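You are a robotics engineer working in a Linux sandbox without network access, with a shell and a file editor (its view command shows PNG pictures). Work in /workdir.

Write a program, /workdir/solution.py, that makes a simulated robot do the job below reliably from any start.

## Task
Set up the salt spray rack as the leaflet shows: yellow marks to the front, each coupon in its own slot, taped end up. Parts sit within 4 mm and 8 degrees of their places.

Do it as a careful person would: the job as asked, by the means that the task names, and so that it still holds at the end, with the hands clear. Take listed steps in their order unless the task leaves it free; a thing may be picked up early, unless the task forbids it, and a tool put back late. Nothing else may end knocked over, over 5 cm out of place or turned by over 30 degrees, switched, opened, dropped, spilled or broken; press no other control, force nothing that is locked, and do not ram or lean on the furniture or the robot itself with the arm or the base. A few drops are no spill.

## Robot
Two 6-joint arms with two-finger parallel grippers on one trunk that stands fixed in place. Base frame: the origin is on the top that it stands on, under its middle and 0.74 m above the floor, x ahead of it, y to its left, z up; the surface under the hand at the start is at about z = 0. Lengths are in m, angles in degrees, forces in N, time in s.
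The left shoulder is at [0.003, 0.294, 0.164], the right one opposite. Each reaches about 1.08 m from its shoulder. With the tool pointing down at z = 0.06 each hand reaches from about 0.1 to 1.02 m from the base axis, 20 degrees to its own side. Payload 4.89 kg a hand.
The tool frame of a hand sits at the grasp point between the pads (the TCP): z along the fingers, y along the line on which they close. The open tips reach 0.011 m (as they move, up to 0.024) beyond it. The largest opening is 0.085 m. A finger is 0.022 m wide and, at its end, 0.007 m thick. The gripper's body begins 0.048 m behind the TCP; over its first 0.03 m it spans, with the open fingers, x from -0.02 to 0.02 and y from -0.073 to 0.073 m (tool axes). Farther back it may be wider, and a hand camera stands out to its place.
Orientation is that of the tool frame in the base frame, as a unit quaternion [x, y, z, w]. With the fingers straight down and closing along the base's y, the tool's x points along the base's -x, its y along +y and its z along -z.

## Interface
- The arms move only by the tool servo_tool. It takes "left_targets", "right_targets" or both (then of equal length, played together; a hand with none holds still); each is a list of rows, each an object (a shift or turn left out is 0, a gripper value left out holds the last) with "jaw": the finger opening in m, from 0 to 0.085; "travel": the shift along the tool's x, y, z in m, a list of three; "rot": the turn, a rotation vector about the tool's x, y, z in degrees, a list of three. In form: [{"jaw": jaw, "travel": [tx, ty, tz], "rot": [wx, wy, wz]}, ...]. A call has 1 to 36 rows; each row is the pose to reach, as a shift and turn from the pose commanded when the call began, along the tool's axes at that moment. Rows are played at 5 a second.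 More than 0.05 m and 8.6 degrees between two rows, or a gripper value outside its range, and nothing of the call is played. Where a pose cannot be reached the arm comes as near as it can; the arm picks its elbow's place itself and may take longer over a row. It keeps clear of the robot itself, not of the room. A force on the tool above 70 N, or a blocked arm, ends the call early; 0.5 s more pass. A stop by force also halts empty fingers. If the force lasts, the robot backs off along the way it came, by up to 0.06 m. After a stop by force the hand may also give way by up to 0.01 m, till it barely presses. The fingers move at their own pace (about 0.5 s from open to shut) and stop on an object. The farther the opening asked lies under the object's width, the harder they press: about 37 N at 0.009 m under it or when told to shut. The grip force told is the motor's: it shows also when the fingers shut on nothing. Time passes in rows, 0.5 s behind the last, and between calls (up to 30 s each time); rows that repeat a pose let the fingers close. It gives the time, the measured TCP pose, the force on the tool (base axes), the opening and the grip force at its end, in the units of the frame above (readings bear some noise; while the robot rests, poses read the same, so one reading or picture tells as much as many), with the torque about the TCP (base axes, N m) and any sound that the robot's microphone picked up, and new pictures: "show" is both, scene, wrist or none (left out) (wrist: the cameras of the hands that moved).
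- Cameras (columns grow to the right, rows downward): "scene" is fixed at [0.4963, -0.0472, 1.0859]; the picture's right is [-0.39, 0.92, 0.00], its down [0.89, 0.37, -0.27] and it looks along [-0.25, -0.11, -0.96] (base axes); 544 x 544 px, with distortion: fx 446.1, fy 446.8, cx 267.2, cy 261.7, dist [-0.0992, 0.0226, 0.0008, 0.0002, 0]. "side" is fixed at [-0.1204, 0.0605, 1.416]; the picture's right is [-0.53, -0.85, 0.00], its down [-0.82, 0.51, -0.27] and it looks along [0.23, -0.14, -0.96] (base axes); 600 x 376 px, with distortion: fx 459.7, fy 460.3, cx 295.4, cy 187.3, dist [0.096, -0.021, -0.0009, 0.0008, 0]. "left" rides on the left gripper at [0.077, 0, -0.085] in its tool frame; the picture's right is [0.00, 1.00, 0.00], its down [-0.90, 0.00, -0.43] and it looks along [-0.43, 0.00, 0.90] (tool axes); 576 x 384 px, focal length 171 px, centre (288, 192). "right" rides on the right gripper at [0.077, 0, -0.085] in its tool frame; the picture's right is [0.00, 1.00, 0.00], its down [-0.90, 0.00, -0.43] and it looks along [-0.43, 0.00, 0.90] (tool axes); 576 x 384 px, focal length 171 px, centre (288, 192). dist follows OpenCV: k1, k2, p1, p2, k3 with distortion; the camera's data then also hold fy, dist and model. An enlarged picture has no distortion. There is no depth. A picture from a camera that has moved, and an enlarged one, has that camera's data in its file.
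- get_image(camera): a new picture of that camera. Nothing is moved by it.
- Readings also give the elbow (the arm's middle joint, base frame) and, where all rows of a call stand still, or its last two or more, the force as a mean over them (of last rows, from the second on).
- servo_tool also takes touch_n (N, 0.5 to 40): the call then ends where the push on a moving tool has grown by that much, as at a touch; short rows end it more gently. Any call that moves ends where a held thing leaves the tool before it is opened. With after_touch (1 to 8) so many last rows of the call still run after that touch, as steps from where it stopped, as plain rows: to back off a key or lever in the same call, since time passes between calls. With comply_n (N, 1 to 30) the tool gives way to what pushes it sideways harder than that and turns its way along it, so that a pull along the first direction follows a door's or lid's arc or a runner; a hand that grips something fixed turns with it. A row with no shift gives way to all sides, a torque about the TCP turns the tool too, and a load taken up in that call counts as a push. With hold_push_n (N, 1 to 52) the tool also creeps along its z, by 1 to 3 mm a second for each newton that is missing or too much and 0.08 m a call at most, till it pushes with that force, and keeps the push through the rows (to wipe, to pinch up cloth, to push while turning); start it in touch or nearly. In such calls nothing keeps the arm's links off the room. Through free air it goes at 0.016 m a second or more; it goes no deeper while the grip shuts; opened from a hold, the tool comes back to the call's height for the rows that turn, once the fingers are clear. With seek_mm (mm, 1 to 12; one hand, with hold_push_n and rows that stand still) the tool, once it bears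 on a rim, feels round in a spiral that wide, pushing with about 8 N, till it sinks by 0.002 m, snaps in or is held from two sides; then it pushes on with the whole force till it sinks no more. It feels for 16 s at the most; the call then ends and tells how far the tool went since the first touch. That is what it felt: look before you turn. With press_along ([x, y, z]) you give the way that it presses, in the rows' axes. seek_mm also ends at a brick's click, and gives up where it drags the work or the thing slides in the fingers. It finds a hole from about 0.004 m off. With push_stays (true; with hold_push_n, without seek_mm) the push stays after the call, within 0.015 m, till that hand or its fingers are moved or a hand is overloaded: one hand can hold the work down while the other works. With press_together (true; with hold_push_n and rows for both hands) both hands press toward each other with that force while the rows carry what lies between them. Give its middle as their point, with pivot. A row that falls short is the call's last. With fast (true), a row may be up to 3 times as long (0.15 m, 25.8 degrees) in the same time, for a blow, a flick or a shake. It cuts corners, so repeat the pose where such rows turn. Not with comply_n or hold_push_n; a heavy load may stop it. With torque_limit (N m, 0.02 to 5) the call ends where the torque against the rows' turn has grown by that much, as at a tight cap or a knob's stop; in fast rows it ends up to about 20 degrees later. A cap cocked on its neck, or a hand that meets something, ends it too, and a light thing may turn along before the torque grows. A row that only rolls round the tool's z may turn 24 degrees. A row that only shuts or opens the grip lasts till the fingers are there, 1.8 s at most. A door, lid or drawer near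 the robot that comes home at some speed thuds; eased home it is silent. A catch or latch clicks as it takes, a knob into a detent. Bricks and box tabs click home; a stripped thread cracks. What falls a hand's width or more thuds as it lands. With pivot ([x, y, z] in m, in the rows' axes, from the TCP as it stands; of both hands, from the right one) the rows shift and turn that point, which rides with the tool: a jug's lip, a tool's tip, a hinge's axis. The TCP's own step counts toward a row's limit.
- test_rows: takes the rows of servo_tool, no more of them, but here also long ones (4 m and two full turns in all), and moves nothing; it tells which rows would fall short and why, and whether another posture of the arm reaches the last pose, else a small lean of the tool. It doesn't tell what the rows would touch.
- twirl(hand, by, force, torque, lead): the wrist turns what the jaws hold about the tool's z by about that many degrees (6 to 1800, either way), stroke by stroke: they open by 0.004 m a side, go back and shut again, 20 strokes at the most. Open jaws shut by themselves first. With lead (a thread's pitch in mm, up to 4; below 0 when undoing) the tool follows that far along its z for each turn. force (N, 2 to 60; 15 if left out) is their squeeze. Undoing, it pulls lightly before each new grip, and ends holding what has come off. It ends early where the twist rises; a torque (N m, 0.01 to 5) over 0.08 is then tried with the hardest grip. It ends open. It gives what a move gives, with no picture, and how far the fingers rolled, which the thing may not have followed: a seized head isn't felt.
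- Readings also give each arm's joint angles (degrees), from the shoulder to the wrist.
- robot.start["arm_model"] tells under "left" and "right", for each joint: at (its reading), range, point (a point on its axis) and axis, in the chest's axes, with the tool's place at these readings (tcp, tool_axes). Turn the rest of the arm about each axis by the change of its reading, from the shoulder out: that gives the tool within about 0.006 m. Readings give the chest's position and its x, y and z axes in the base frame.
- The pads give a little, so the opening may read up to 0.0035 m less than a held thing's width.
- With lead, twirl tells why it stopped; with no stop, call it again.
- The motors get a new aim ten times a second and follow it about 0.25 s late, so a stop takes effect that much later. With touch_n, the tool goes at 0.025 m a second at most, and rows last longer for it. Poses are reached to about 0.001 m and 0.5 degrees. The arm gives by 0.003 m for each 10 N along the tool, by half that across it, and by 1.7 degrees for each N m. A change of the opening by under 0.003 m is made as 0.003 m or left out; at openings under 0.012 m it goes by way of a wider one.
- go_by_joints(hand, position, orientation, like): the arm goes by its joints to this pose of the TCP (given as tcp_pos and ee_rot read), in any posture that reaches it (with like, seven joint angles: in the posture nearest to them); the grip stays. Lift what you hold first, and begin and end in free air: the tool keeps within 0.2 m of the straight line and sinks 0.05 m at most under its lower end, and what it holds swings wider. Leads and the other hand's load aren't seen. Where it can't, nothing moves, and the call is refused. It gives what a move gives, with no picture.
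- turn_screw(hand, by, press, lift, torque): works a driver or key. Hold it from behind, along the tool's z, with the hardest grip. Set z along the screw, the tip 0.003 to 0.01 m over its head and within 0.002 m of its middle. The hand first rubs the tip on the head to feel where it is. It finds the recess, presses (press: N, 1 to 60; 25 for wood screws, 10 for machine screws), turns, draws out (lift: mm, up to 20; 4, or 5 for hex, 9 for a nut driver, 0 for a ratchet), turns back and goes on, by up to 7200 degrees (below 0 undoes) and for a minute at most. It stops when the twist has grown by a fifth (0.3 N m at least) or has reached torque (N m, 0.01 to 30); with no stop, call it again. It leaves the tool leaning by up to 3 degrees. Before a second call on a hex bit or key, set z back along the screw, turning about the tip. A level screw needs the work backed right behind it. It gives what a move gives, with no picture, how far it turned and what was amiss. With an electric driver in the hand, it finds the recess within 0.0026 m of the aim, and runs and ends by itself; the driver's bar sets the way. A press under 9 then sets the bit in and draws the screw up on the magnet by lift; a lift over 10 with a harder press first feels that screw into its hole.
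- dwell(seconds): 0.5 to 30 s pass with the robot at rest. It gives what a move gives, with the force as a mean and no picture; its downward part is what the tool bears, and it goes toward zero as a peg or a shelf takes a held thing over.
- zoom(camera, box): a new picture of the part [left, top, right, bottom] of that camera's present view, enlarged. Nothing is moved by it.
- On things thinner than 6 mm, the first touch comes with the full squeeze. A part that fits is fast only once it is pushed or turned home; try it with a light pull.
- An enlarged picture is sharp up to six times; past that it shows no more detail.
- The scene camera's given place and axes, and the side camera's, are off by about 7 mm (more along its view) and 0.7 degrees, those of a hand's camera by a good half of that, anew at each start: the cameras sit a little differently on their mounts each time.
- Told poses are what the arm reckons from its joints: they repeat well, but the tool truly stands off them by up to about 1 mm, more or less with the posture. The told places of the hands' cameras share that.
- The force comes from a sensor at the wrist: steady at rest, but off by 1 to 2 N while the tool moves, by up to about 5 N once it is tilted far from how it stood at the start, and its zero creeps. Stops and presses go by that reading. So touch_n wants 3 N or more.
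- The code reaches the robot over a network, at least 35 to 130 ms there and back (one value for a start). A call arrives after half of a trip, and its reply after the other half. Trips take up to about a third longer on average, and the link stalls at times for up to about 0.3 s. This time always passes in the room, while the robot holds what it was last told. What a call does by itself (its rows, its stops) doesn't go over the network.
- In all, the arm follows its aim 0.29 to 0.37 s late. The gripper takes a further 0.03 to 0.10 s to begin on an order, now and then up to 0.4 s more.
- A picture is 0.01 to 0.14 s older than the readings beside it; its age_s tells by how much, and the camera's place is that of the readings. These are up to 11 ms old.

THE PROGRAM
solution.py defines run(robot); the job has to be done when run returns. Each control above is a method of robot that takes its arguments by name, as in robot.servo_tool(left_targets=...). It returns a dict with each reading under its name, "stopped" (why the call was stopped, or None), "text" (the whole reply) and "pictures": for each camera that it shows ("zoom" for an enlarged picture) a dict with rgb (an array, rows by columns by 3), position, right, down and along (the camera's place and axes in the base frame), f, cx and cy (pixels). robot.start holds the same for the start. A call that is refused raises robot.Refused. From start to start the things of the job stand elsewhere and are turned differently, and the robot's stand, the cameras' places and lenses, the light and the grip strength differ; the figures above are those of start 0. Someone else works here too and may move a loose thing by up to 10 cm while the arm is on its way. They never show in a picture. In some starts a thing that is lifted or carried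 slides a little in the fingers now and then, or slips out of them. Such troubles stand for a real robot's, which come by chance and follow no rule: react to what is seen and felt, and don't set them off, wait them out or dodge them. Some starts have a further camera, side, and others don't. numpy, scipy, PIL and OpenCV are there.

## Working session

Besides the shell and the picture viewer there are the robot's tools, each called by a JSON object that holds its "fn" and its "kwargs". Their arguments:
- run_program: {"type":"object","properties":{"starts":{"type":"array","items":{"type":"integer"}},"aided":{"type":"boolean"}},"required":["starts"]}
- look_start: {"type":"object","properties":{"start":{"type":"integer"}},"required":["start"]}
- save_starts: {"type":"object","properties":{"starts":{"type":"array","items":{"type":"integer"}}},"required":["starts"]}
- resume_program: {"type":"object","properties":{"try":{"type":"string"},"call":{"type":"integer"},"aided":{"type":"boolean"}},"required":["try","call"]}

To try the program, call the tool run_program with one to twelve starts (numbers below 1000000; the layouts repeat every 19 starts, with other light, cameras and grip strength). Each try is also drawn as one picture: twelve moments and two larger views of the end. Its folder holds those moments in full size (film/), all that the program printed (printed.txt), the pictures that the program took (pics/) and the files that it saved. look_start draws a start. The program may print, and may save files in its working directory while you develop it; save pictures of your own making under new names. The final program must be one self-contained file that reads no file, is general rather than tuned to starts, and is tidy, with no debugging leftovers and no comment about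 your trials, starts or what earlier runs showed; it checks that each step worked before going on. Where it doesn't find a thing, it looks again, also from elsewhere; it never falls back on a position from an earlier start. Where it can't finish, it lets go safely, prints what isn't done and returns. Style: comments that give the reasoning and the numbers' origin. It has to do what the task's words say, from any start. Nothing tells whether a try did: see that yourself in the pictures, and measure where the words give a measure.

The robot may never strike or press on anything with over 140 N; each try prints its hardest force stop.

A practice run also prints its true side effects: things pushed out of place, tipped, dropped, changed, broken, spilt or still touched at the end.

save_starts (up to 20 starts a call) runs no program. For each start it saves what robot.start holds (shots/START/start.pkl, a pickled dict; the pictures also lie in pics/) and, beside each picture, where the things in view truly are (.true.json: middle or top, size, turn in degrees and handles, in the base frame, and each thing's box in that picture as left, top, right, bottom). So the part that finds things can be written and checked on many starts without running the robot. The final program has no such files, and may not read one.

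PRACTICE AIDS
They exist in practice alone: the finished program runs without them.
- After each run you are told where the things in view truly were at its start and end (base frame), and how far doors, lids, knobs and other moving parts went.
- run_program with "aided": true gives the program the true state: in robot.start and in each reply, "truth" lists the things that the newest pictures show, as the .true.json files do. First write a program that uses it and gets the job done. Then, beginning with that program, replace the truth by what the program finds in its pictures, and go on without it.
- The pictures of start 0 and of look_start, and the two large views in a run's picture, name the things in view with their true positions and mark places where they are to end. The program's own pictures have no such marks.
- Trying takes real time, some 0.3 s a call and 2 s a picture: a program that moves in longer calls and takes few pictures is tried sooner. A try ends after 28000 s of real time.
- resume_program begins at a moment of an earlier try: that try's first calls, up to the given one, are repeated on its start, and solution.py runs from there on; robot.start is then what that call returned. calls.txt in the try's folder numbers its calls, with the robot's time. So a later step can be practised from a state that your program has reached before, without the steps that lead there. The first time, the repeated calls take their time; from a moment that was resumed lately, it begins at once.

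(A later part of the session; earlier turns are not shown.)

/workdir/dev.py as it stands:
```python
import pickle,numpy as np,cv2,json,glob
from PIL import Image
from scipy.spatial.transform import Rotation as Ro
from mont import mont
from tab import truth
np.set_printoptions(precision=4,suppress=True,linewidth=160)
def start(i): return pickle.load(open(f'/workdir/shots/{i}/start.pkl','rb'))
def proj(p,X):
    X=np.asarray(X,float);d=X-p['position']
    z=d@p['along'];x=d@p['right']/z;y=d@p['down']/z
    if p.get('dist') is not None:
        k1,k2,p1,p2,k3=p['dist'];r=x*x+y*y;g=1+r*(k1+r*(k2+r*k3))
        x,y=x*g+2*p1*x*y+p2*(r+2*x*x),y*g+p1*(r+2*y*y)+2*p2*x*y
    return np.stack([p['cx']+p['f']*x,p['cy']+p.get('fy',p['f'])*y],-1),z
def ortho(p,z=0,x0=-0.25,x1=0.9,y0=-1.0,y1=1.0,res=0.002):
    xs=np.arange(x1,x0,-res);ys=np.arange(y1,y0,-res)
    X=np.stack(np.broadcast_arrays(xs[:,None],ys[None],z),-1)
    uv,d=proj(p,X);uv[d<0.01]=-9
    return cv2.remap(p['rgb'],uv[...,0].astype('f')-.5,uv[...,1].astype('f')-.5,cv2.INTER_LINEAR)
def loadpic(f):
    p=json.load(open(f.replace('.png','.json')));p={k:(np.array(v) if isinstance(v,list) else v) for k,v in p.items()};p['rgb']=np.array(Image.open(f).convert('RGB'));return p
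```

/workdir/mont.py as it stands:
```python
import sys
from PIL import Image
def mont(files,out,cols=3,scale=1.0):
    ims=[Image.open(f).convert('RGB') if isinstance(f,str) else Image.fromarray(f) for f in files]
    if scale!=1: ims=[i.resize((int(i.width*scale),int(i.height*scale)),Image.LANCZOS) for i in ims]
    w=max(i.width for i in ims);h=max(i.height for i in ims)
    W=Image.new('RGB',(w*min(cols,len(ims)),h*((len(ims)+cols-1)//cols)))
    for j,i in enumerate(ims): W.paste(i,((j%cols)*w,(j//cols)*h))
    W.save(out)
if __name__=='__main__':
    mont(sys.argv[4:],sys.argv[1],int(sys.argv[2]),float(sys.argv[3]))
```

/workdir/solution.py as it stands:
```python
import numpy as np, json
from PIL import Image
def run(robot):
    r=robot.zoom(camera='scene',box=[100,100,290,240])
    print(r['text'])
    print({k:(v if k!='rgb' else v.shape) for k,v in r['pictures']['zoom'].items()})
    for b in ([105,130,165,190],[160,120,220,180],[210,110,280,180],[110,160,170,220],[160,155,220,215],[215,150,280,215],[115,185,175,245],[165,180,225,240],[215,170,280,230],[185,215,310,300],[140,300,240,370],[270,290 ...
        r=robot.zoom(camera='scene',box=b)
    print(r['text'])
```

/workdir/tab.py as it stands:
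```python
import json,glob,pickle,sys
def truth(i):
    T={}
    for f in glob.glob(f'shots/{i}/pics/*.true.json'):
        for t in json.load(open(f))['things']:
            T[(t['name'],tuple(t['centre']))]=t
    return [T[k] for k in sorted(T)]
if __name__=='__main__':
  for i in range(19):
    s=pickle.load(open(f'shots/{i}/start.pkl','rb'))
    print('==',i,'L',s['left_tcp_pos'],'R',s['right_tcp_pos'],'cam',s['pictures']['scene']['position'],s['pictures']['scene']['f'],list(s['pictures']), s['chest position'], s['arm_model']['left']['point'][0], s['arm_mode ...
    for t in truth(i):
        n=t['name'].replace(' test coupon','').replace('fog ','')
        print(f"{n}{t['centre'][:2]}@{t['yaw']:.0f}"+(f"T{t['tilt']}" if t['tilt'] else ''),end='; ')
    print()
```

View /workdir/v/a.png

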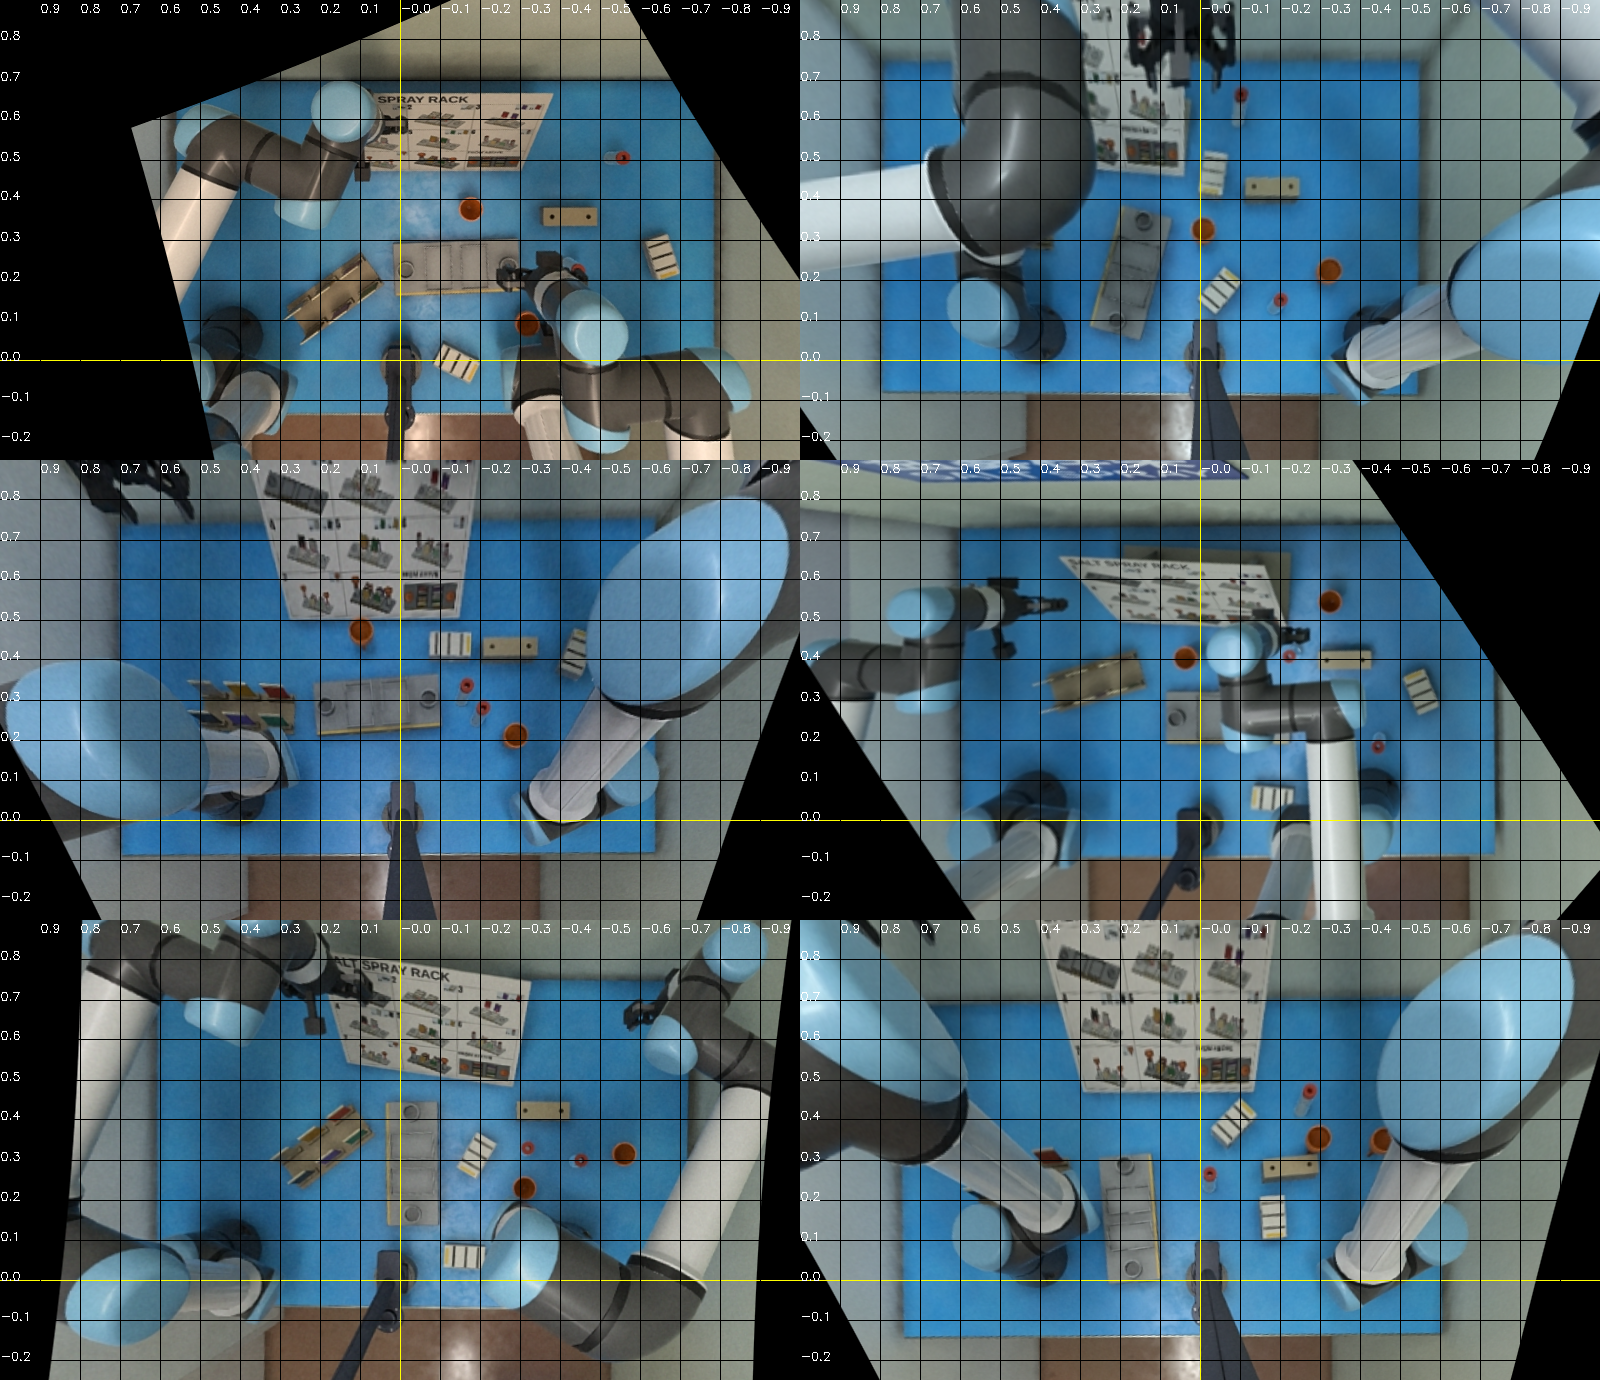

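```bash
cd /workdir; cat > src/10_geom.py <<'E'
import cv2
import numpy as np
from scipy.optimize import least_squares
from scipy.spatial.transform import Rotation

# ------------------------------------------------------------------ poses
# A pose is a 4 x 4 matrix; lengths are in m, angles in degrees.


def pose(p=(0, 0, 0), R=None):
    T = np.eye(4)
    T[:3, 3] = p
    if R is not None:
        T[:3, :3] = R
    return T


def shift(x=0.0, y=0.0, z=0.0):
    return pose((x, y, z))


def turn(axis, angle):
    return pose(R=Rotation.from_euler(axis, angle, degrees=True).as_matrix())


def flat(x, y, yaw, z=0.0):
    """The pose of something that stands upright."""
    return shift(x, y, z) @ turn("z", yaw)


def small(v):
    """The pose for a shift v[:3] and a rotation vector v[3:] (radians)."""
    return pose(v[:3], cv2.Rodrigues(np.asarray(v[3:6], float))[0])


def inv(T):
    return pose(-T[:3, :3].T @ T[:3, 3], T[:3, :3].T)


def apply(T, P):
    return np.asarray(P, float) @ T[:3, :3].T + T[:3, 3]


def rotvec(T):
    return Rotation.from_matrix(T[:3, :3]).as_rotvec(degrees=True)


def yaw_of(T):
    return np.degrees(np.arctan2(T[1, 0], T[0, 0]))


def norm(v):
    return np.linalg.norm(v, axis=-1)


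def unit(v):
    v = np.asarray(v, float)
    return v / np.maximum(norm(v), 1e-12)[..., None]


def angle(a, b):
    return np.degrees(np.arccos(np.clip(unit(a) @ unit(b), -1, 1)))


def gap(A, B):
    """How far apart two poses are: (m, degrees)."""
    return norm(A[:3, 3] - B[:3, 3]), norm(rotvec(inv(A) @ B))


def between(A, B, t):
    R = Rotation.from_rotvec(t * rotvec(inv(A) @ B), degrees=True).as_matrix()
    return pose(A[:3, 3] + t * (B[:3, 3] - A[:3, 3]), A[:3, :3] @ R)


def frame(p, z, x):
    """The pose at p with this z axis and the x axis as near to x as can be."""
    z = unit(z)
    x = unit(np.asarray(x, float) - z * (z @ np.asarray(x, float)))
    return pose(p, np.column_stack([x, np.cross(z, x), z]))


DOWN = turn("y", 180)  # the tool's fingers straight down
E
cat > src/20_kin.py <<'E'


# ------------------------------------------------------------------ the arms
# Link lengths are those of robot.start["arm_model"] with its joints turned to
# zero. The left arm is the mirror image of the right one. q holds the six
# moving joints (the third of the seven readings is always 0).
HANDS = ("left", "right")
MIRROR = {"left": np.array([1.0, -1.0, 1.0]), "right": np.ones(3)}
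ARM_FOOT = np.array([0.06, -0.42, 0.164])
UPPER, FORE, ASIDE, WRIST, TOOL = 0.425, 0.392, 0.134, 0.100, 0.242
# The joints' ranges less a few degrees; the fifth also keeps off its two
# singular postures (0 and 180) and the elbow off the stretched one.
Q_LOW = np.array([-160.0, -90.0, 14.0, -60.0, 15.0, -171.0])
Q_HIGH = np.array([160.0, 105.0, 161.0, 265.0, 165.0, 171.0])
UP = np.array([0.0, 0.0, 1.0])


def other(hand):
    return "left" if hand == "right" else "right"


def skeleton(hand, Q):
    """For rows of joint angles: the tool poses and the links' axes as capsules."""
    q1, q2, q3, q4, q5, q6 = np.radians(np.atleast_2d(Q)).T[:, :, None]
    u = np.cos(q1) * [1, 0, 0] + np.sin(q1) * [0, 1, 0]
    a = np.cross(UP, u)
    elbow = ARM_FOOT + UPPER * (np.sin(q2) * u + np.cos(q2) * UP)
    wrist = elbow + FORE * (np.sin(q2 + q3) * u + np.cos(q2 + q3) * UP)
    pitch = q2 + q3 - q4
    link = np.cos(pitch) * u - np.sin(pitch) * UP
    z = np.cos(q5) * a + np.sin(q5) * np.cross(a, link)
    x = -np.cos(q6) * link - np.sin(q6) * np.cross(z, link)
    hub = wrist + ASIDE * a + WRIST * link
    ends = np.stack([
        ARM_FOOT - 0.10 * UP + 0 * a, ARM_FOOT + 0.02 * UP + 0 * a,  # foot
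        ARM_FOOT + 0 * a, ARM_FOOT + 0.155 * a,                      # shoulder
        ARM_FOOT + 0.138 * a, elbow + 0.138 * a,                     # upper arm
        elbow + 0.155 * a, elbow + 0.02 * a,                         # elbow
        elbow + 0.007 * a, wrist + 0.007 * a,                        # forearm
        wrist - 0.02 * a, wrist + ASIDE * a,                         # wrist 1
        wrist + ASIDE * a - 0.03 * link, hub,                        # wrist 2
        hub - 0.03 * z, hub + 0.10 * z], 1)                          # wrist 3
    m = MIRROR[hand]
    T = np.zeros((len(u), 4, 4))
    T[:, :3, 0], T[:, :3, 2], T[:, :3, 3], T[:, 3, 3] = x * m, z * m, (hub + TOOL * z) * m, 1
    T[:, :3, 1] = np.cross(T[:, :3, 2], T[:, :3, 0])
    return T, (ends * m).reshape(len(u), -1, 2, 3)


LINK_RADII = np.array([0.070, 0.064, 0.054, 0.062, 0.043, 0.044, 0.044, 0.042])


def solve_arm(hand, T):
    """Joint angles (elbow up, as at the start) for tool poses; NaN where there are none."""
    T = np.reshape(T, (-1, 4, 4))
    m = MIRROR[hand]
    x, z = T[:, :3, 0] * m, T[:, :3, 2] * m
    hub = T[:, :3, 3] * m - TOOL * z - ARM_FOOT
    with np.errstate(invalid="ignore", divide="ignore"):
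        q1 = np.arctan2(hub[:, 1], hub[:, 0]) - np.arcsin(ASIDE / np.hypot(hub[:, 0], hub[:, 1]))
        u = np.stack([np.cos(q1), np.sin(q1), 0 * q1], 1)
        a = np.cross(UP, u)
        q5 = np.arccos(np.clip(np.sum(z * a, 1), -1, 1))
        link = unit(np.cross(z, a))
        pitch = np.arctan2(-link[:, 2], np.sum(link * u, 1))
        wrist = hub - WRIST * link
        r, h = np.sum(wrist * u, 1), wrist[:, 2]
        q3 = np.arccos((r * r + h * h - UPPER ** 2 - FORE ** 2) / (2 * UPPER * FORE))
        q2 = np.arctan2(r, h) - np.arctan2(FORE * np.sin(q3), UPPER + FORE * np.cos(q3))
        q6 = np.arctan2(-np.sum(x * np.cross(z, link), 1), -np.sum(x * link, 1))
    Q = np.degrees(np.stack([q1, q2, q3, q2 + q3 - pitch, q5, q6], 1))
    Q[~np.all((Q >= Q_LOW) & (Q <= Q_HIGH), 1)] = np.nan
    return Q
E
cat > chk3.py <<'E'
from dev import *
exec(open('src/10_geom.py').read()+open('src/20_kin.py').read())
ims=[]
for i in range(19):
    s=start(i)
    for h in HANDS:
        q=np.delete(s['arm_model'][h]['at'],2);T,C=skeleton(h,q)
        Tm=pose(s[h+'_tcp_pos'],Ro.from_quat(s[h+'_ee_rot']).as_matrix())
        if i<5: print(gap(T[0],Tm),solve_arm(h,Tm)-q)
rng=np.random.default_rng(0)
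Q=rng.uniform(Q_LOW,Q_HIGH,(2000,6))
for h in HANDS:
    e=np.abs(solve_arm(h,skeleton(h,Q)[0])-Q).max(1);print(np.mean(e<1e-6),np.mean(np.isnan(e)))
for i,c in((10,'side'),(16,'side'),(6,'side'),(0,'side'),(12,'side'),(2,'side')):
    s=start(i);p=s['pictures'][c];im=cv2.resize(p['rgb'],None,fx=1.35,fy=1.35)
    M=np.zeros(im.shape[:2],'u1')
    for h in HANDS:
        q=np.delete(s['arm_model'][h]['at'],2);T,C=skeleton(h,q)
        for (a,b),r in zip(C[0],LINK_RADII):
            for t in np.linspace(0,1,20):
                c0=a+t*(b-a);S=c0+r*unit(rng.normal(size=(300,3)));uv,d=proj(p,S)
                if d.min()>0.05 and np.abs(uv).max()<1200: cv2.fillConvexPoly(M,cv2.convexHull((uv*1.35).astype('i4')),255)
    im[cv2.Canny(M,50,100)>0]=(255,0,0);ims.append(im)
mont(ims,'v/a.png',2)
E
python3 chk3.py
```

```text
(np.float64(0.0002275128655676526), np.float64(0.06666574580638943)) [[-0.0179  0.0206 -0.0409 -0.0818  0.0075 -0.0424]]
(np.float64(0.0001761897761783287), np.float64(0.07191471514509469)) [[ 0.0272  0.0382 -0.001   0.0272  0.03   -0.0374]]
(np.float64(0.00012105259952777843), np.float64(0.0780921556642147)) [[ 0.0181 -0.021   0.0281  0.0506 -0.006   0.0827]]
(np.float64(0.00020876351622782743), np.float64(0.06684948386791426)) [[ 0.0018  0.0112 -0.0431 -0.0588  0.0353  0.0518]]
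(np.float64(0.0002702261425858159), np.float64(0.024495609898521443)) [[ 0.0092  0.038  -0.0349 -0.0169 -0.01   -0.0008]]
(np.float64(0.00027238953722699244), np.float64(0.045824233243313195)) [[ 0.0051 -0.0094  0.0088 -0.0406 -0.01    0.0251]]
(np.float64(0.00014756136897032385), np.float64(0.06752761692249556)) [[-0.0129 -0.018   0.0196  0.0421 -0.0502  0.0071]]
(np.float64(0.00013765539088028046), np.float64(0.03336034285253757)) [[-0.0006  0.0281 -0.0278 -0.0297  0.      0.014 ]]
(np.float64(0.000223407794155441), np.float64(0.09813314043357801)) [[-0.1069 -0.059   0.0407  0.0467 -0.0694 -0.082 ]]
(np.float64(0.0002508387338121145), np.float64(0.029998836323055594)) [[-0.0223  0.0137 -0.022   0.0017 -0.02   -0.0423]]
0.6555 0.224
0.6555 0.224
```

View /workdir/v/a.png

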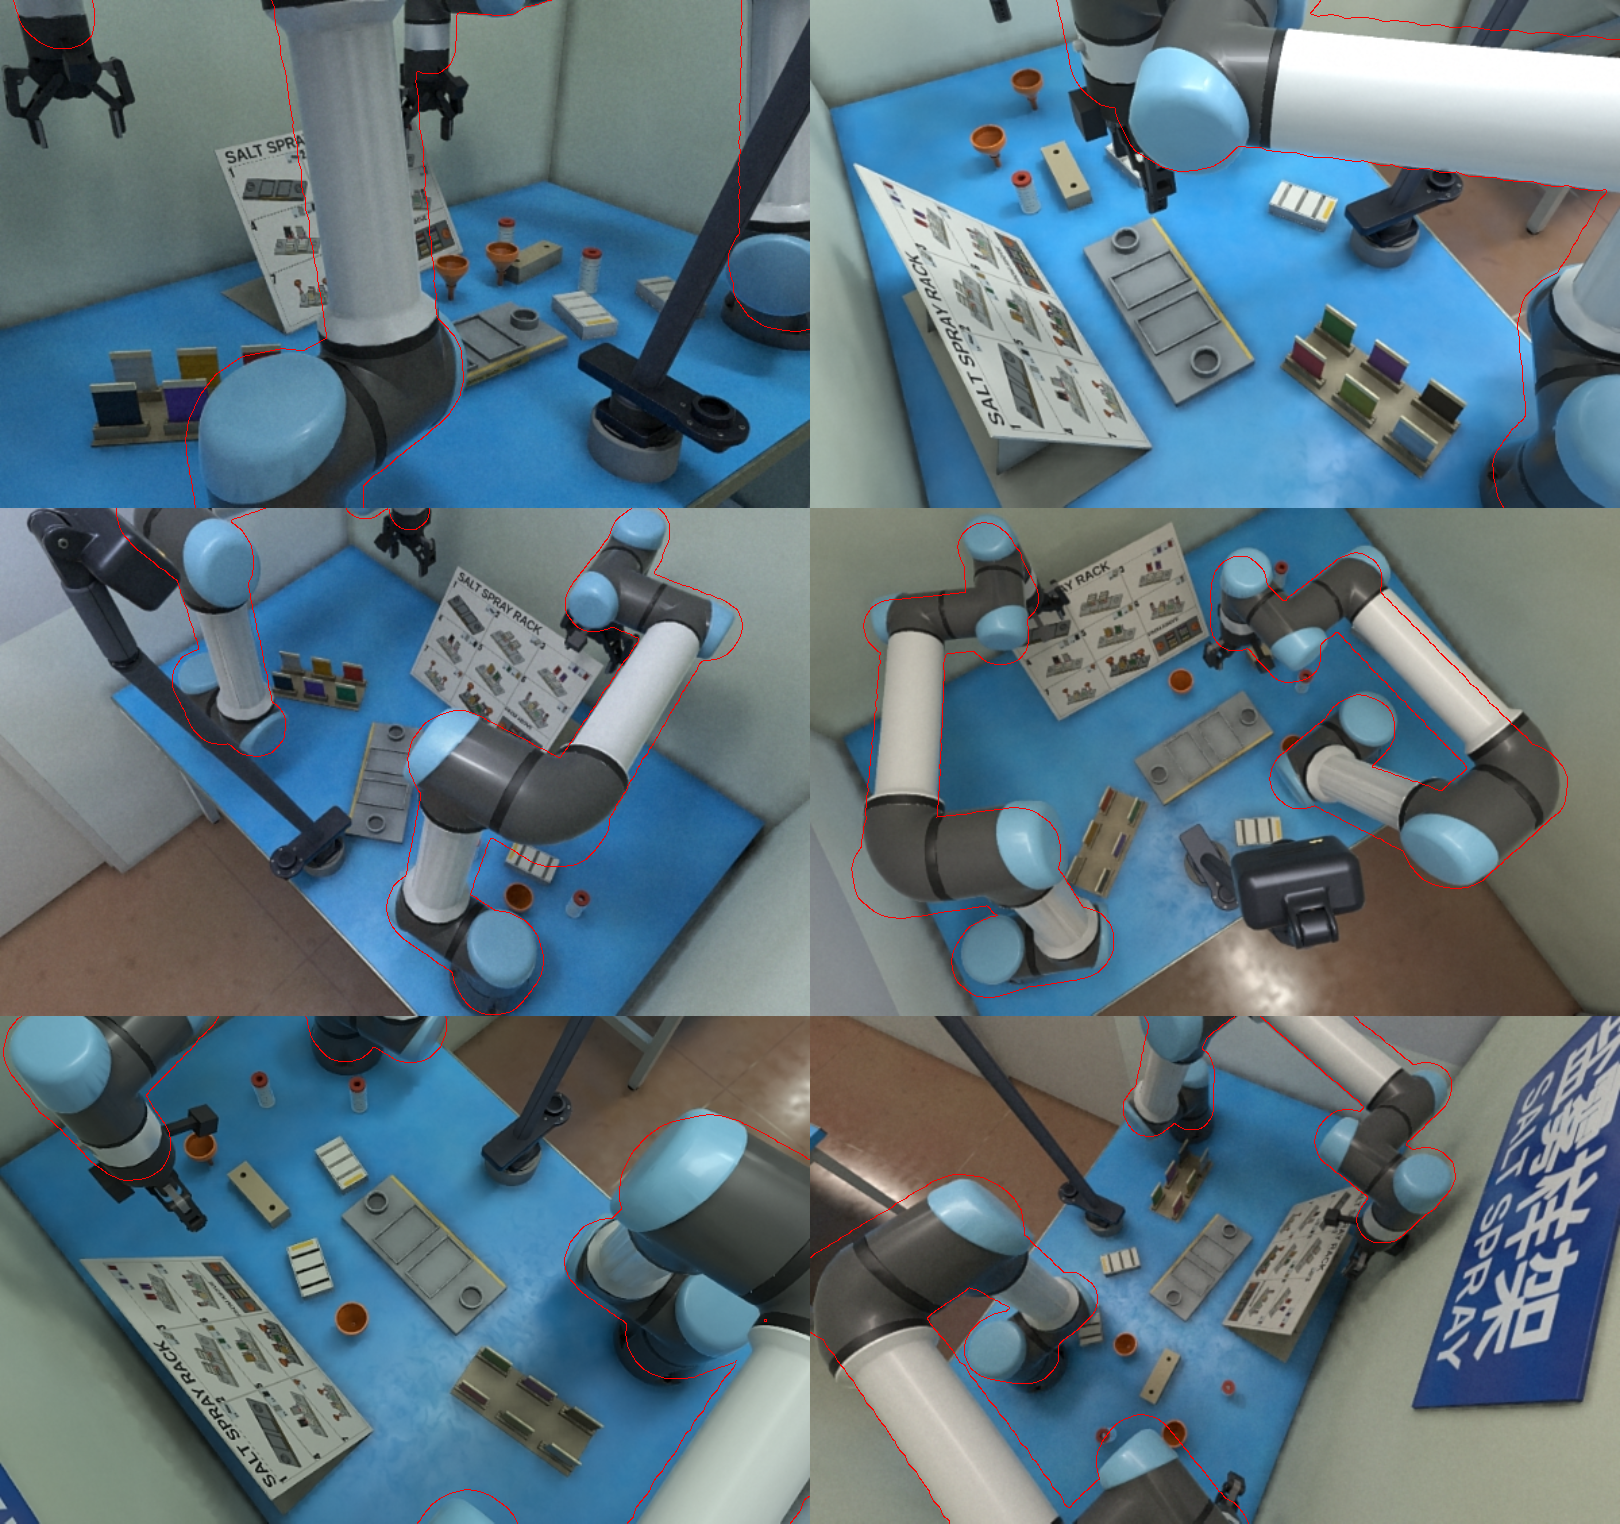

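```bash
cd /workdir; cat > exp_common.py <<'E'

CAM=pose((0.077,0,-0.085),np.array([[0,1,0],[-0.903,0,-0.43],[-0.43,0,0.903]]).T)
class Bot:
    def __init__(s,robot):
        s.r=robot;s.st=dict(robot.start)
    def T(s,h): return pose(s.st[h+'_tcp_pos'],Rotation.from_quat(s.st[h+'_ee_rot']).as_matrix())
    def call(s,name,**k):
        r=getattr(s.r,name)(**k);s.st.update({a:b for a,b in r.items()});return r
    def rows(s,h,Ts,jaw=None,step=0.045,ang=8):
        T0=s.T(h);rows=[];A=T0
        for B in Ts:
            d,a=gap(A,B);n=max(1,int(np.ceil(max(d/step,a/ang))))
            for i in range(1,n+1):
                D=inv(T0)@between(A,B,i/n);row=dict(travel=D[:3,3].tolist(),rot=rotvec(D).tolist())
                if jaw is not None: row['jaw']=jaw
                rows.append(row)
            A=B
        return rows
    def line(s,h,T,jaw=None,step=0.045,ang=8,**k):
        while True:
            rows=s.rows(h,[T],jaw,step,ang)
            r=s.call('servo_tool',**{h+'_targets':rows[:36]},**k)
            if len(rows)<=36 or r['stopped']: break
        if r['stopped']: print('STOP',r['text'])
        return r
    def jmove(s,h,T):
        q0=solve_arm(h,s.T(h))[0];q1=solve_arm(h,T)[0]
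        if np.isnan(q1).any(): print('no ik',T);return False
        n=int(np.abs(q1-q0).max()/2)+2
        Ts=skeleton(h,np.linspace(q0,q1,n))[0]
        keep=[Ts[0]]
        for a,b in zip(Ts[:-1],Ts[1:]):
            d,an=gap(keep[-1],b)
            if d>0.045 or an>8: keep.append(a)
        keep=keep[1:]+[Ts[-1]]
        while keep:
            r=s.call('servo_tool',**{h+'_targets':s.rows(h,keep[:17],None,0.049,8.5)});keep=keep[17:]
            if r['stopped']: print('STOP',r['text'])
        d=gap(s.T(h),T)
        if d[0]>0.002: print('short',d,r['text'])
        return True
    def zoomat(s,h,X,k):
        C=s.T(h)@CAM;d=apply(inv(C),X);u,v=288+170.7*d[0]/d[2],192+170.7*d[1]/d[2]
        w,hh=288/k,192/k;u=np.clip(u,w,576-w);v=np.clip(v,hh,384-hh)
        r=s.r.zoom(camera=h,box=[int(u-w),int(v-hh),int(u+w),int(v+hh)]);s.n=getattr(s,'n',0)+1
        s.log=getattr(s,'log',[]);s.log.append(dict(hand=h,T=s.T(h),w=s.st[h+'_gripper_width'],q=s.st[h+'_joint angles'],pic=r['pictures']['zoom'],tag=getattr(s,'tag','')))
        return r['pictures']['zoom']
def viewpose(X,dist,az,el,roll=0,off=8):
    """camera at dist from X; looks toward azimuth az, el degrees below level; target sits off degrees above the axis"""
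    a,e=np.radians(az),np.radians(el)
    d=np.array([np.cos(a)*np.cos(e),np.sin(a)*np.cos(e),-np.sin(e)]);right=np.array([-np.sin(a),np.cos(a),0])
    C=frame(np.array(X)-dist*d,d,right)@turn('z',roll)@turn('x',-off)
    return C@inv(CAM)
E
cat > e1.py <<'E'

def plan():
    P=[]
    B=[0.254,0.025,0.012];CO=[0.253,-0.208,0.02];CL=[0.27,-0.422,0.04];FU=[0.437,-0.383,0.04];ST=[0.316,0.347,0.04];FR=[0.41,-0.26,0.02]
    for az,el,d in((0,90,.27),(0,65,.27),(90,70,.27),(160,70,.27),(-80,70,.27),(40,110,.27),(-40,55,.28),(-130,80,.3)):
        P.append(('right','base',viewpose(B,d,az,el),[(B,1.5),(np.add(B,[0,.09,0]),3.5),(np.add(B,[0,-.09,0]),3.5)]))
    for az,el,d in((82,90,.2),(82,70,.2),(-8,65,.21),(-98,70,.2),(-98,55,.22),(150,60,.22),(82,50,.24)):
        P.append(('right','comb',viewpose(CO,d,az,el),[(CO,3.5)]))
    for az,el,d in((-20,85,.22),(-90,50,.24),(-135,60,.23),(-60,45,.25)):
        P.append(('right','funnel',viewpose(FU,d,az,el),[(FU,4.5)]))
    for az,el,d in((0,100,.23),(-90,55,.24),(-150,50,.25)):
        P.append(('right','coll',viewpose(CL,d,az,el),[(CL,4.5)]))
    for az,el,d in((0,95,.26),(13,70,.26),(103,60,.27),(-77,70,.26),(150,55,.27),(-140,60,.27)):
        P.append(('left','stand',viewpose(ST,d,az,el),[(ST,2),(np.add(ST,[0,-.06,0]),4)]))
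    return P
def run(robot):
    import pickle
    b=Bot(robot)
    for h in HANDS:
        b.line(h,shift(z=0.35-b.T(h)[2,3])@b.T(h))
    print(b.st['text'])
    b.jmove('left',shift(0.4,0.42,0.35)@DOWN)
    last=None
    for h,tag,T,Z in plan():
        if np.isnan(solve_arm(h,T)).any(): continue
        if tag!=last and last:
            b.line(lh,shift(z=0.25-b.T(lh)[2,3])@b.T(lh))
            if h!=lh: b.jmove('right',shift(0.4,-0.3,0.35)@DOWN)
        last=tag;lh=h;b.tag=tag
        b.line(h,shift(z=0.06)@b.T(h))
        b.jmove(h,shift(z=0.06)@T);b.line(h,T)
        print(tag,gap(b.T(h),T))
        for X,k in Z: b.zoomat(h,X,k)
    b.jmove('left',shift(0.4,0.42,0.35)@DOWN)
    # the right gripper as the left camera sees it
    G=np.array([0.3,-0.05,0.25])
    b.jmove('right',pose(G)@turn('z',90)@DOWN)
    V=viewpose(G+[0,0,0.05],0.3,-90,15,off=10)
    b.jmove('left',shift(0,0.05,0)@V);b.line('left',V)
    for yaw in (90,0):
        b.jmove('right',pose(G)@turn('z',yaw)@DOWN)
        for w in (0.085,0.058,0.032,0.012,0.0):
            b.line('right',b.T('right'),jaw=w);b.call('dwell',seconds=0.5);b.tag=f'grip{yaw}_{w}'
            b.zoomat('left',G+[0,0,0.06],2.2)
            if yaw==90: b.zoomat('right',G+[0,0,0.0],1.5);print(b.st['right_gripper_width'])
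    b.line('left',shift(0,0.1,0)@V)
    b.tag='mast'
    for V in (viewpose([0,0,0.2],0.45,-130,15,off=10),):
        if b.jmove('left',V): b.zoomat('left',[0,0,0.2],1.0)
    pickle.dump(b.log,open('e1.pkl','wb'))
E
cat src/10_geom.py src/20_kin.py exp_common.py e1.py > solution.py; python3 - <<'E'
exec(open('/workdir/solution.py').read())
np.set_printoptions(precision=3,suppress=True,linewidth=150)
for h,tag,T,Z in plan():
    q=solve_arm(h,T);print(h,tag,T[:3,3],T[:3,2],q.round(), None if np.isnan(q).any() else (skeleton(h,q)[1][0].reshape(-1,3).max(0),skeleton(h,q)[1][0].reshape(-1,3).min(0)))
G=np.array([0.3,-0.05,0.25]);V=viewpose(G+[0,0,0.05],0.3,-90,15,off=10);print(V,solve_arm('left',V),solve_arm('left',shift(0,0.1,0)@V))
V=viewpose([0,0,0.2],0.45,-130,15,off=10);print(V,solve_arm('left',V))
E
```

```text
right base [0.302 0.025 0.178] [-0.3    0.    -0.954] [[ 41.   9. 103.  99.  79.  39.]] (array([0.401, 0.025, 0.583]), array([-0.041, -0.42 ,  0.064]))
right base [0.227 0.025 0.183] [ 0.131  0.    -0.992] [[ 56.  -1. 117. 121.  96.  56.]] (array([0.268, 0.025, 0.589]), array([-0.072, -0.421,  0.064]))
right base [0.254 0.013 0.184] [ 0.     0.044 -0.999] [[ 49.  -1. 116. 117.  88. -41.]] (array([0.303, 0.007, 0.589]), array([-0.063, -0.423,  0.064]))
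right base [0.265 0.021 0.184] [-0.042  0.015 -0.999] [[  48.    2.  113.  113.   88. -112.]] (array([0.322, 0.019, 0.589]), array([-0.055, -0.42 ,  0.064]))
right base [0.252 0.036 0.184] [ 0.008 -0.044 -0.999] [[ 52.   4. 110. 112.  92. 132.]] (array([0.311, 0.048, 0.588]), array([-0.063, -0.42 ,  0.064]))
right base [0.332 0.09  0.151] [-0.466 -0.391 -0.794] [[47. 36. 70. 68. 86.  5.]] (array([0.502, 0.197, 0.51 ]), array([-0.053, -0.42 ,  0.064]))
right base [0.207 0.065 0.184] [ 0.231 -0.194 -0.954] [[ 66.   9. 105. 109. 107. 107.]] (array([0.251, 0.117, 0.584]), array([-0.081, -0.42 ,  0.064]))
right base [0.246 0.015 0.213] [ 0.084  0.1   -0.992] [[nan nan nan nan nan nan]] None
right comb [ 0.26  -0.161  0.116] [-0.042 -0.297 -0.954] [[ 38.  -8. 131. 111. 102. -43.]] (array([ 0.287, -0.08 ,  0.585]), array([-0.079, -0.448,  0.064]))
right comb [ 0.255 -0.196  0.126] [ 0.006  0.044 -0.999] [[ 20. -27. 144. 118.  88. -62.]] (array([ 0.254, -0.202,  0.541]), array([-0.177, -0.481,  0.064]))
right comb [ 0.252 -0.208  0.136] [ 0.13  -0.018 -0.992] [[ 24. -32. 146. 121.  94.  31.]] (array([ 0.233, -0.203,  0.526]), array([-0.207, -0.503,  0.064]))
right comb [ 0.251 -0.22   0.126] [-0.006 -0.044 -0.999] [[ 20. -28. 144. 114.  92. 118.]] (array([ 0.253, -0.208,  0.538]), array([-0.183, -0.481,  0.064]))
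right comb [ 0.257 -0.181  0.142] [-0.042 -0.298 -0.954] [[ 35. -13. 131. 106. 103. 135.]] (array([ 0.276, -0.1  ,  0.578]), array([-0.107, -0.469,  0.064]))
right comb [ 0.267 -0.216  0.144] [-0.188  0.109 -0.976] [[   9.  -25.  138.  103.   82. -141.]] (array([ 0.318, -0.232,  0.548]), array([-0.145, -0.443,  0.064]))
right comb [ 0.246 -0.258  0.155] [ 0.053  0.38  -0.924] [[ -24.  -58.  148.   83.   68. -107.]] (array([ 0.238, -0.132,  0.406]), array([-0.268, -0.451,  0.064]))
right funnel [ 0.472 -0.396  0.16 ] [-0.203  0.074 -0.977] [[-16.  -1. 117. 104.  89.   4.]] (array([ 0.528, -0.269,  0.589]), array([ 0.054, -0.535,  0.064]))
right funnel [ 0.437 -0.332  0.175] [ 0.    -0.383 -0.924] [[  7.  -7. 125. 115. 112.  97.]] (array([ 0.437, -0.228,  0.586]), array([-0.009, -0.42 ,  0.064]))
right funnel [ 0.452 -0.368  0.173] [-0.154 -0.154 -0.976] [[ -6.  -5. 120. 107. 100. 130.]] (array([ 0.494, -0.262,  0.587]), array([ 0.023, -0.473,  0.064]))
right funnel [ 0.402 -0.323  0.177] [ 0.231 -0.4   -0.887] [[ 11. -16. 136. 130. 116.  69.]] (array([ 0.37 , -0.214,  0.572]), array([-0.087, -0.436,  0.064]))
right coll [ 0.339 -0.422  0.156] [-0.461  0.    -0.887] [[-20. -10. 126.  89.  99. -18.]] (array([ 0.465, -0.248,  0.582]), array([-0.01 , -0.535,  0.064]))
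right coll [ 0.27  -0.383  0.179] [ 0.    -0.301 -0.954] [[ -7. -43. 143. 102. 107.  83.]] (array([ 0.27 , -0.231,  0.474]), array([-0.228, -0.451,  0.064]))
right coll [ 0.319 -0.394  0.183] [-0.332 -0.192 -0.924] [[-11. -20. 129.  91. 104. 142.]] (array([ 0.41 , -0.241,  0.563]), array([-0.082, -0.481,  0.064]))
left stand [0.377 0.347 0.191] [-0.382  0.    -0.924] [[ -9.  -9. 119.  87.  93.  -8.]] (array([0.481, 0.485, 0.584]), array([-0.006,  0.257,  0.064]))
left stand [0.308 0.345 0.203] [ 0.043  0.01  -0.999] [[-14. -41. 138.  99.  90.  -1.]] (array([0.302, 0.467, 0.485]), array([-0.208,  0.201,  0.064]))
left stand [0.325 0.307 0.208] [-0.049  0.212 -0.976] [[  6. -26. 130. 100. 102. 110.]] (array([0.339, 0.433, 0.546]), array([-0.143,  0.249,  0.064]))
left stand [0.314 0.355 0.203] [ 0.01  -0.043 -0.999] [[-19. -39. 136.  97.  87. -96.]] (array([0.313, 0.478, 0.493]), array([-0.192,  0.185,  0.064]))
left stand [0.364 0.319 0.203] [-0.261  0.151 -0.954] [[  1. -14. 121.  92.  99. 152.]] (array([0.435, 0.438, 0.577]), array([-0.044,  0.265,  0.064]))
left stand [0.348 0.374 0.208] [-0.166 -0.14  -0.976] [[ -22.  -25.  128.   90.   86. -162.]] (array([0.393, 0.514, 0.548]), array([-0.105,  0.209,  0.064]))
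[[-0.     1.     0.     0.3  ]
 [ 0.507  0.    -0.862  0.127]
 [-0.862  0.    -0.507  0.401]
 [ 0.     0.     0.     1.   ]] [[ -12.533  -38.546  119.468   60.67    32.696 -113.673]] [[ -37.688  -36.256  113.135   30.772   46.983 -146.721]]
[[ 0.326  0.766 -0.554  0.207]
 [ 0.388 -0.643 -0.66   0.247]
 [-0.862 -0.    -0.507  0.34 ]
 [ 0.     0.     0.     1.   ]] [[ -25.716  -27.84   116.864   31.858   69.235 -167.114]]
```

{"fn": "run_program", "kwargs": {"starts": [12], "aided": true}}

```text
start 12: the program ran to its end; ended at 223 s after 190 calls; force stops 0; side effects: none; picture: runs/003_start12/film.png
truly, at the start (base frame, m): salt rack base middle [0.254, 0.025, 0.017], turned -89.0 degrees; brass test coupon middle [0.349, 0.354, 0.042], turned -77.0 degrees; black test coupon middle [0.264, 0.419, 0.042], turned -77.0 degrees; red test coupon middle [0.367, 0.274, 0.042], turned -77.0 degrees; green test coupon middle [0.301, 0.259, 0.042], turned -77.0 degrees; nickel test coupon middle [0.331, 0.434, 0.042], turned -77.0 degrees; purple test coupon middle [0.283, 0.339, 0.042], turned -77.0 degrees; slotted comb middle [0.253, -0.208, 0.013], turned 172.0 degrees; fog collector middle [0.137, -0.292, 0.038], turned -56.0 degrees; fog funnel middle [0.44, 0.051, 0.036], turned -42.0 degrees; slotted comb middle [0.43, -0.083, 0.013], turned -22.0 degrees; fog collector middle [0.27, -0.422, 0.038], turned -171.0 degrees; fog funnel middle [0.437, -0.383, 0.036], turned 124.0 degrees; leaflet middle [0.628, -0.001, 0.133], turned -89.0 degrees; funnel rest middle [0.41, -0.26, 0.017], turned -90.0 degrees
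truly, at the end (base frame, m): salt rack base middle [0.254, 0.025, 0.017], turned -89.0 degrees; brass test coupon middle [0.349, 0.354, 0.042], turned -77.0 degrees; black test coupon middle [0.264, 0.419, 0.042], turned -77.0 degrees; red test coupon middle [0.367, 0.274, 0.042], turned -77.0 degrees; green test coupon middle [0.301, 0.259, 0.042], turned -77.0 degrees; nickel test coupon middle [0.331, 0.434, 0.042], turned -77.0 degrees; purple test coupon middle [0.283, 0.339, 0.042], turned -77.0 degrees; slotted comb middle [0.253, -0.208, 0.013], turned 172.0 degrees; fog collector middle [0.137, -0.292, 0.038], turned -56.0 degrees; fog funnel middle [0.44, 0.051, 0.036], turned -42.0 degrees; slotted comb middle [0.43, -0.083, 0.013], turned -22.0 degrees; fog collector middle [0.27, -0.422, 0.038], turned -171.0 degrees; fog funnel middle [0.437, -0.383, 0.036], turned 124.0 degrees; funnel rest middle [0.41, -0.26, 0.017], turned -90.0 degrees; leaflet middle [0.628, -0.001, 0.133], turned -89.0 degrees; coupon stand middle [0.316, 0.346, 0.01], turned -77.0 degrees
19, 0.576]
right_tcp_pos: [0.5385, -0.1575, 0.3501]
right_ee_rot: [0.0, 1.0, 0.0, 0.0]
right_contact_force: [1.0, -0.2, -0.1]
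right_torque: [0.04, 0.13, -0.01]
right_gripper_width: 0.0851
right_grasp_force: 0.0
right_joint angles: [14.5, 5.0, 0.0, 84.3, 89.3, 90.0, 14.5]
right_elbow: [0.094, -0.4039, 0.587]
right joints allow a turn about the tool's z of: [160.0, -190.0]
chest position: [0.0, -0.0, 0.164]
chest axes: [[1.0, 0.0, 0.0], [0.0, 1.0, 0.0], [0.0, 0.0, 1.0]]
base (np.float64(0.0011937527899049327), np.float64(0.14226385731035648))
base (np.float64(0.0005056780610365983), np.float64(0.3538025033194551))
base (np.float64(0.00047002668961047903), np.float64(0.2524089606970701))
base (np.float64(0.0013848264433924465), np.float64(0.3953209089968641))
base (np.float64(0.0005258771506892707), np.float64(0.15538726180202034))
base (np.float64(0.00031286685576089343), np.float64(0.24533238940314106))
base (np.float64(0.0006177375958419475), np.float64(0.1897245856568309))
comb (np.float64(0.0009962199930446992), np.float64(0.41133798192365856))
comb (np.float64(0.0009455634526469361), np.float64(0.2818927003186161))
comb (np.float64(0.0005736846160614293), np.float64(0.1805531571403971))
comb (np.float64(0.0003216571694051375), np.float64(0.2926413737982874))
comb (np.float64(0.0007927405076751646), np.float64(0.19915869575479864))
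comb (np.float64(0.0007245335348711813), np.float64(0.33579790994985964))
comb (np.float64(0.03905937243342224), np.float64(0.11895347690353043))
funnel (np.float64(0.0007193056491449794), np.float64(0.2833203271175263))
funnel (np.float64(0.0010116531984948516), np.float64(0.12559138520754398))
funnel (np.float64(0.00037363840334340525), np.float64(0.2573407071631146))
funnel (np.float64(0.0005696752396504579), np.float64(0.177162945134478))
coll (np.float64(0.000637020349232875), np.float64(0.29914018317346))
coll (np.float64(0.0011876080260364815), np.float64(0.24823575026539818))
coll (np.float64(0.0007905047886353208), np.float64(0.2178321649829644))
stand (np.float64(0.0007108850981972929), np.float64(0.2923444484836723))
stand (np.float64(0.0010847869663024351), np.float64(0.18372925477203578))
stand (np.float64(0.000803610066096048), np.float64(0.15098759779174445))
stand (np.float64(0.00038198340011896234), np.float64(0.09780246565325909))
stand (np.float64(0.00043771131236409187), np.float64(0.3662267019649654))
stand (np.float64(0.0012960330858014363), np.float64(0.5009958256732248))
0.0851
0.0581
0.0319
0.0122
0.0
```

```bash
cd /workdir; ls runs runs/*12 | head -30; cat runs/*12/printed.txt | head -120
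```

```text
runs:
002_start2
003_start12

runs/003_start12:
calls.txt
e1.pkl
film
film.png
pics
printed.txt
solution.py
time_s: 2.0
left_tcp_pos: [0.6691, 0.3974, 0.3496]
left_ee_rot: [0.0, 1.0, 0.0, 0.001]
left_contact_force: [0.3, 0.2, 0.1]
left_torque: [-0.05, 0.04, -0.01]
left_gripper_width: 0.0851
left_grasp_force: 0.0
left_joint angles: [-10.6, 14.0, 0.0, 73.8, 87.9, 90.0, -10.5]
left_elbow: [0.162, 0.4319, 0.576]
right_tcp_pos: [0.5385, -0.1575, 0.3501]
right_ee_rot: [0.0, 1.0, 0.0, 0.0]
right_contact_force: [1.0, -0.2, -0.1]
right_torque: [0.04, 0.13, -0.01]
right_gripper_width: 0.0851
right_grasp_force: 0.0
right_joint angles: [14.5, 5.0, 0.0, 84.3, 89.3, 90.0, 14.5]
right_elbow: [0.094, -0.4039, 0.587]
right joints allow a turn about the tool's z of: [160.0, -190.0]
chest position: [0.0, -0.0, 0.164]
chest axes: [[1.0, 0.0, 0.0], [0.0, 1.0, 0.0], [0.0, 0.0, 1.0]]
base (np.float64(0.0011937527899049327), np.float64(0.14226385731035648))
base (np.float64(0.0005056780610365983), np.float64(0.3538025033194551))
base (np.float64(0.00047002668961047903), np.float64(0.2524089606970701))
base (np.float64(0.0013848264433924465), np.float64(0.3953209089968641))
base (np.float64(0.0005258771506892707), np.float64(0.15538726180202034))
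base (np.float64(0.00031286685576089343), np.float64(0.24533238940314106))
base (np.float64(0.0006177375958419475), np.float64(0.1897245856568309))
comb (np.float64(0.0009962199930446992), np.float64(0.41133798192365856))
comb (np.float64(0.0009455634526469361), np.float64(0.2818927003186161))
comb (np.float64(0.0005736846160614293), np.float64(0.1805531571403971))
comb (np.float64(0.0003216571694051375), np.float64(0.2926413737982874))
comb (np.float64(0.0007927405076751646), np.float64(0.19915869575479864))
comb (np.float64(0.0007245335348711813), np.float64(0.33579790994985964))
comb (np.float64(0.03905937243342224), np.float64(0.11895347690353043))
funnel (np.float64(0.0007193056491449794), np.float64(0.2833203271175263))
funnel (np.float64(0.0010116531984948516), np.float64(0.12559138520754398))
funnel (np.float64(0.00037363840334340525), np.float64(0.2573407071631146))
funnel (np.float64(0.0005696752396504579), np.float64(0.177162945134478))
coll (np.float64(0.000637020349232875), np.float64(0.29914018317346))
coll (np.float64(0.0011876080260364815), np.float64(0.24823575026539818))
coll (np.float64(0.0007905047886353208), np.float64(0.2178321649829644))
stand (np.float64(0.0007108850981972929), np.float64(0.2923444484836723))
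stand (np.float64(0.0010847869663024351), np.float64(0.18372925477203578))
stand (np.float64(0.000803610066096048), np.float64(0.15098759779174445))
stand (np.float64(0.00038198340011896234), np.float64(0.09780246565325909))
stand (np.float64(0.00043771131236409187), np.float64(0.3662267019649654))
stand (np.float64(0.0012960330858014363), np.float64(0.5009958256732248))
0.0851
0.0581
0.0319
0.0122
0.0
```

```bash
cd /workdir; python3 - <<'E'
from dev import *
L=pickle.load(open('runs/003_start12/e1.pkl','rb'))
g=lambda t:[l['pic']['rgb'] for l in L if l['tag'].startswith(t)]
mont(g('base')[:3]+g('base')[15:21],'v/a.png',3,.95)
mont(g('comb')[:5]+g('funnel')+g('coll'),'v/b.png',3,.95)
mont(g('stand')[:12],'v/c.png',3,.95)
mont(g('grip')[0:10:4]+g('grip')[1:10:4]+g('grip')[10:15:4]+g('mast'),'v/d.png',3,.95)
exec(open('src/10_geom.py').read())
for l in L[::4]:
    p=l['pic'];C=pose(p['position'],np.column_stack([p['right'],p['down'],p['along']]));D=inv(l['T'])@C
    print(l['hand'],D[:3,3],Ro.from_matrix(D[:3,:3]).as_euler('ZXZ' if 0 else 'ZXY',degrees=True),p['f'],p['cx'],p['cy'])
E
```

```text
right [ 0.0772 -0.0004 -0.0849] [ 90.0615 -25.6247  -0.0031] 256.0 289.5 228.0
right [ 0.0773 -0.0009 -0.0846] [ 90.0136 -25.6636   0.0257] 595.7 90.8 275.8
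right [ 0.0774  0.0005 -0.0847] [ 90.0563 -25.4915  -0.1173] 595.7 293.2 502.7
right [ 0.0761 -0.0005 -0.0846] [ 89.9859 -25.5042   0.0306] 256.0 288.0 228.0
right [ 0.0776 -0.0003 -0.0843] [ 90.1197 -25.5511   0.0312] 595.7 127.4 150.1
right [ 0.0769 -0.0006 -0.0851] [ 90.063  -25.4532   0.1323] 595.7 417.2 188.5
right [ 0.0762 -0.0004 -0.0848] [ 90.0113 -25.5484   0.0994] 599.4 288.0 278.0
right [ 0.0769 -0.0004 -0.0849] [ 90.0795 -25.5745   0.0588] 768.0 288.0 302.2
right [ 0.0773 -0.0005 -0.0847] [ 90.0509 -25.5523   0.0208] 768.0 288.0 302.2
left [ 0.0774 -0.0001 -0.0836] [ 89.9707 -25.6385  -0.0324] 682.6 448.0 288.0
left [ 0.0769  0.0005 -0.084 ] [ 89.9553 -25.4631  -0.0941] 682.6 248.0 444.0
left [ 0.0764  0.0009 -0.0841] [ 89.9915 -25.3335  -0.1044] 682.6 148.0 360.0
right [ 0.0775  0.0004 -0.085 ] [ 89.9203 -25.4344  -0.1017] 256.0 288.0 117.0
right [ 0.0775  0.0004 -0.085 ] [ 89.9174 -25.4344  -0.1017] 256.0 288.0 117.0
right [ 0.0775  0.0004 -0.085 ] [ 89.9174 -25.4344  -0.1017] 256.0 288.0 117.0
left [ 0.0774 -0.0004 -0.0842] [ 90.0634 -25.5151  -0.0906] 374.5 290.2 248.0
```

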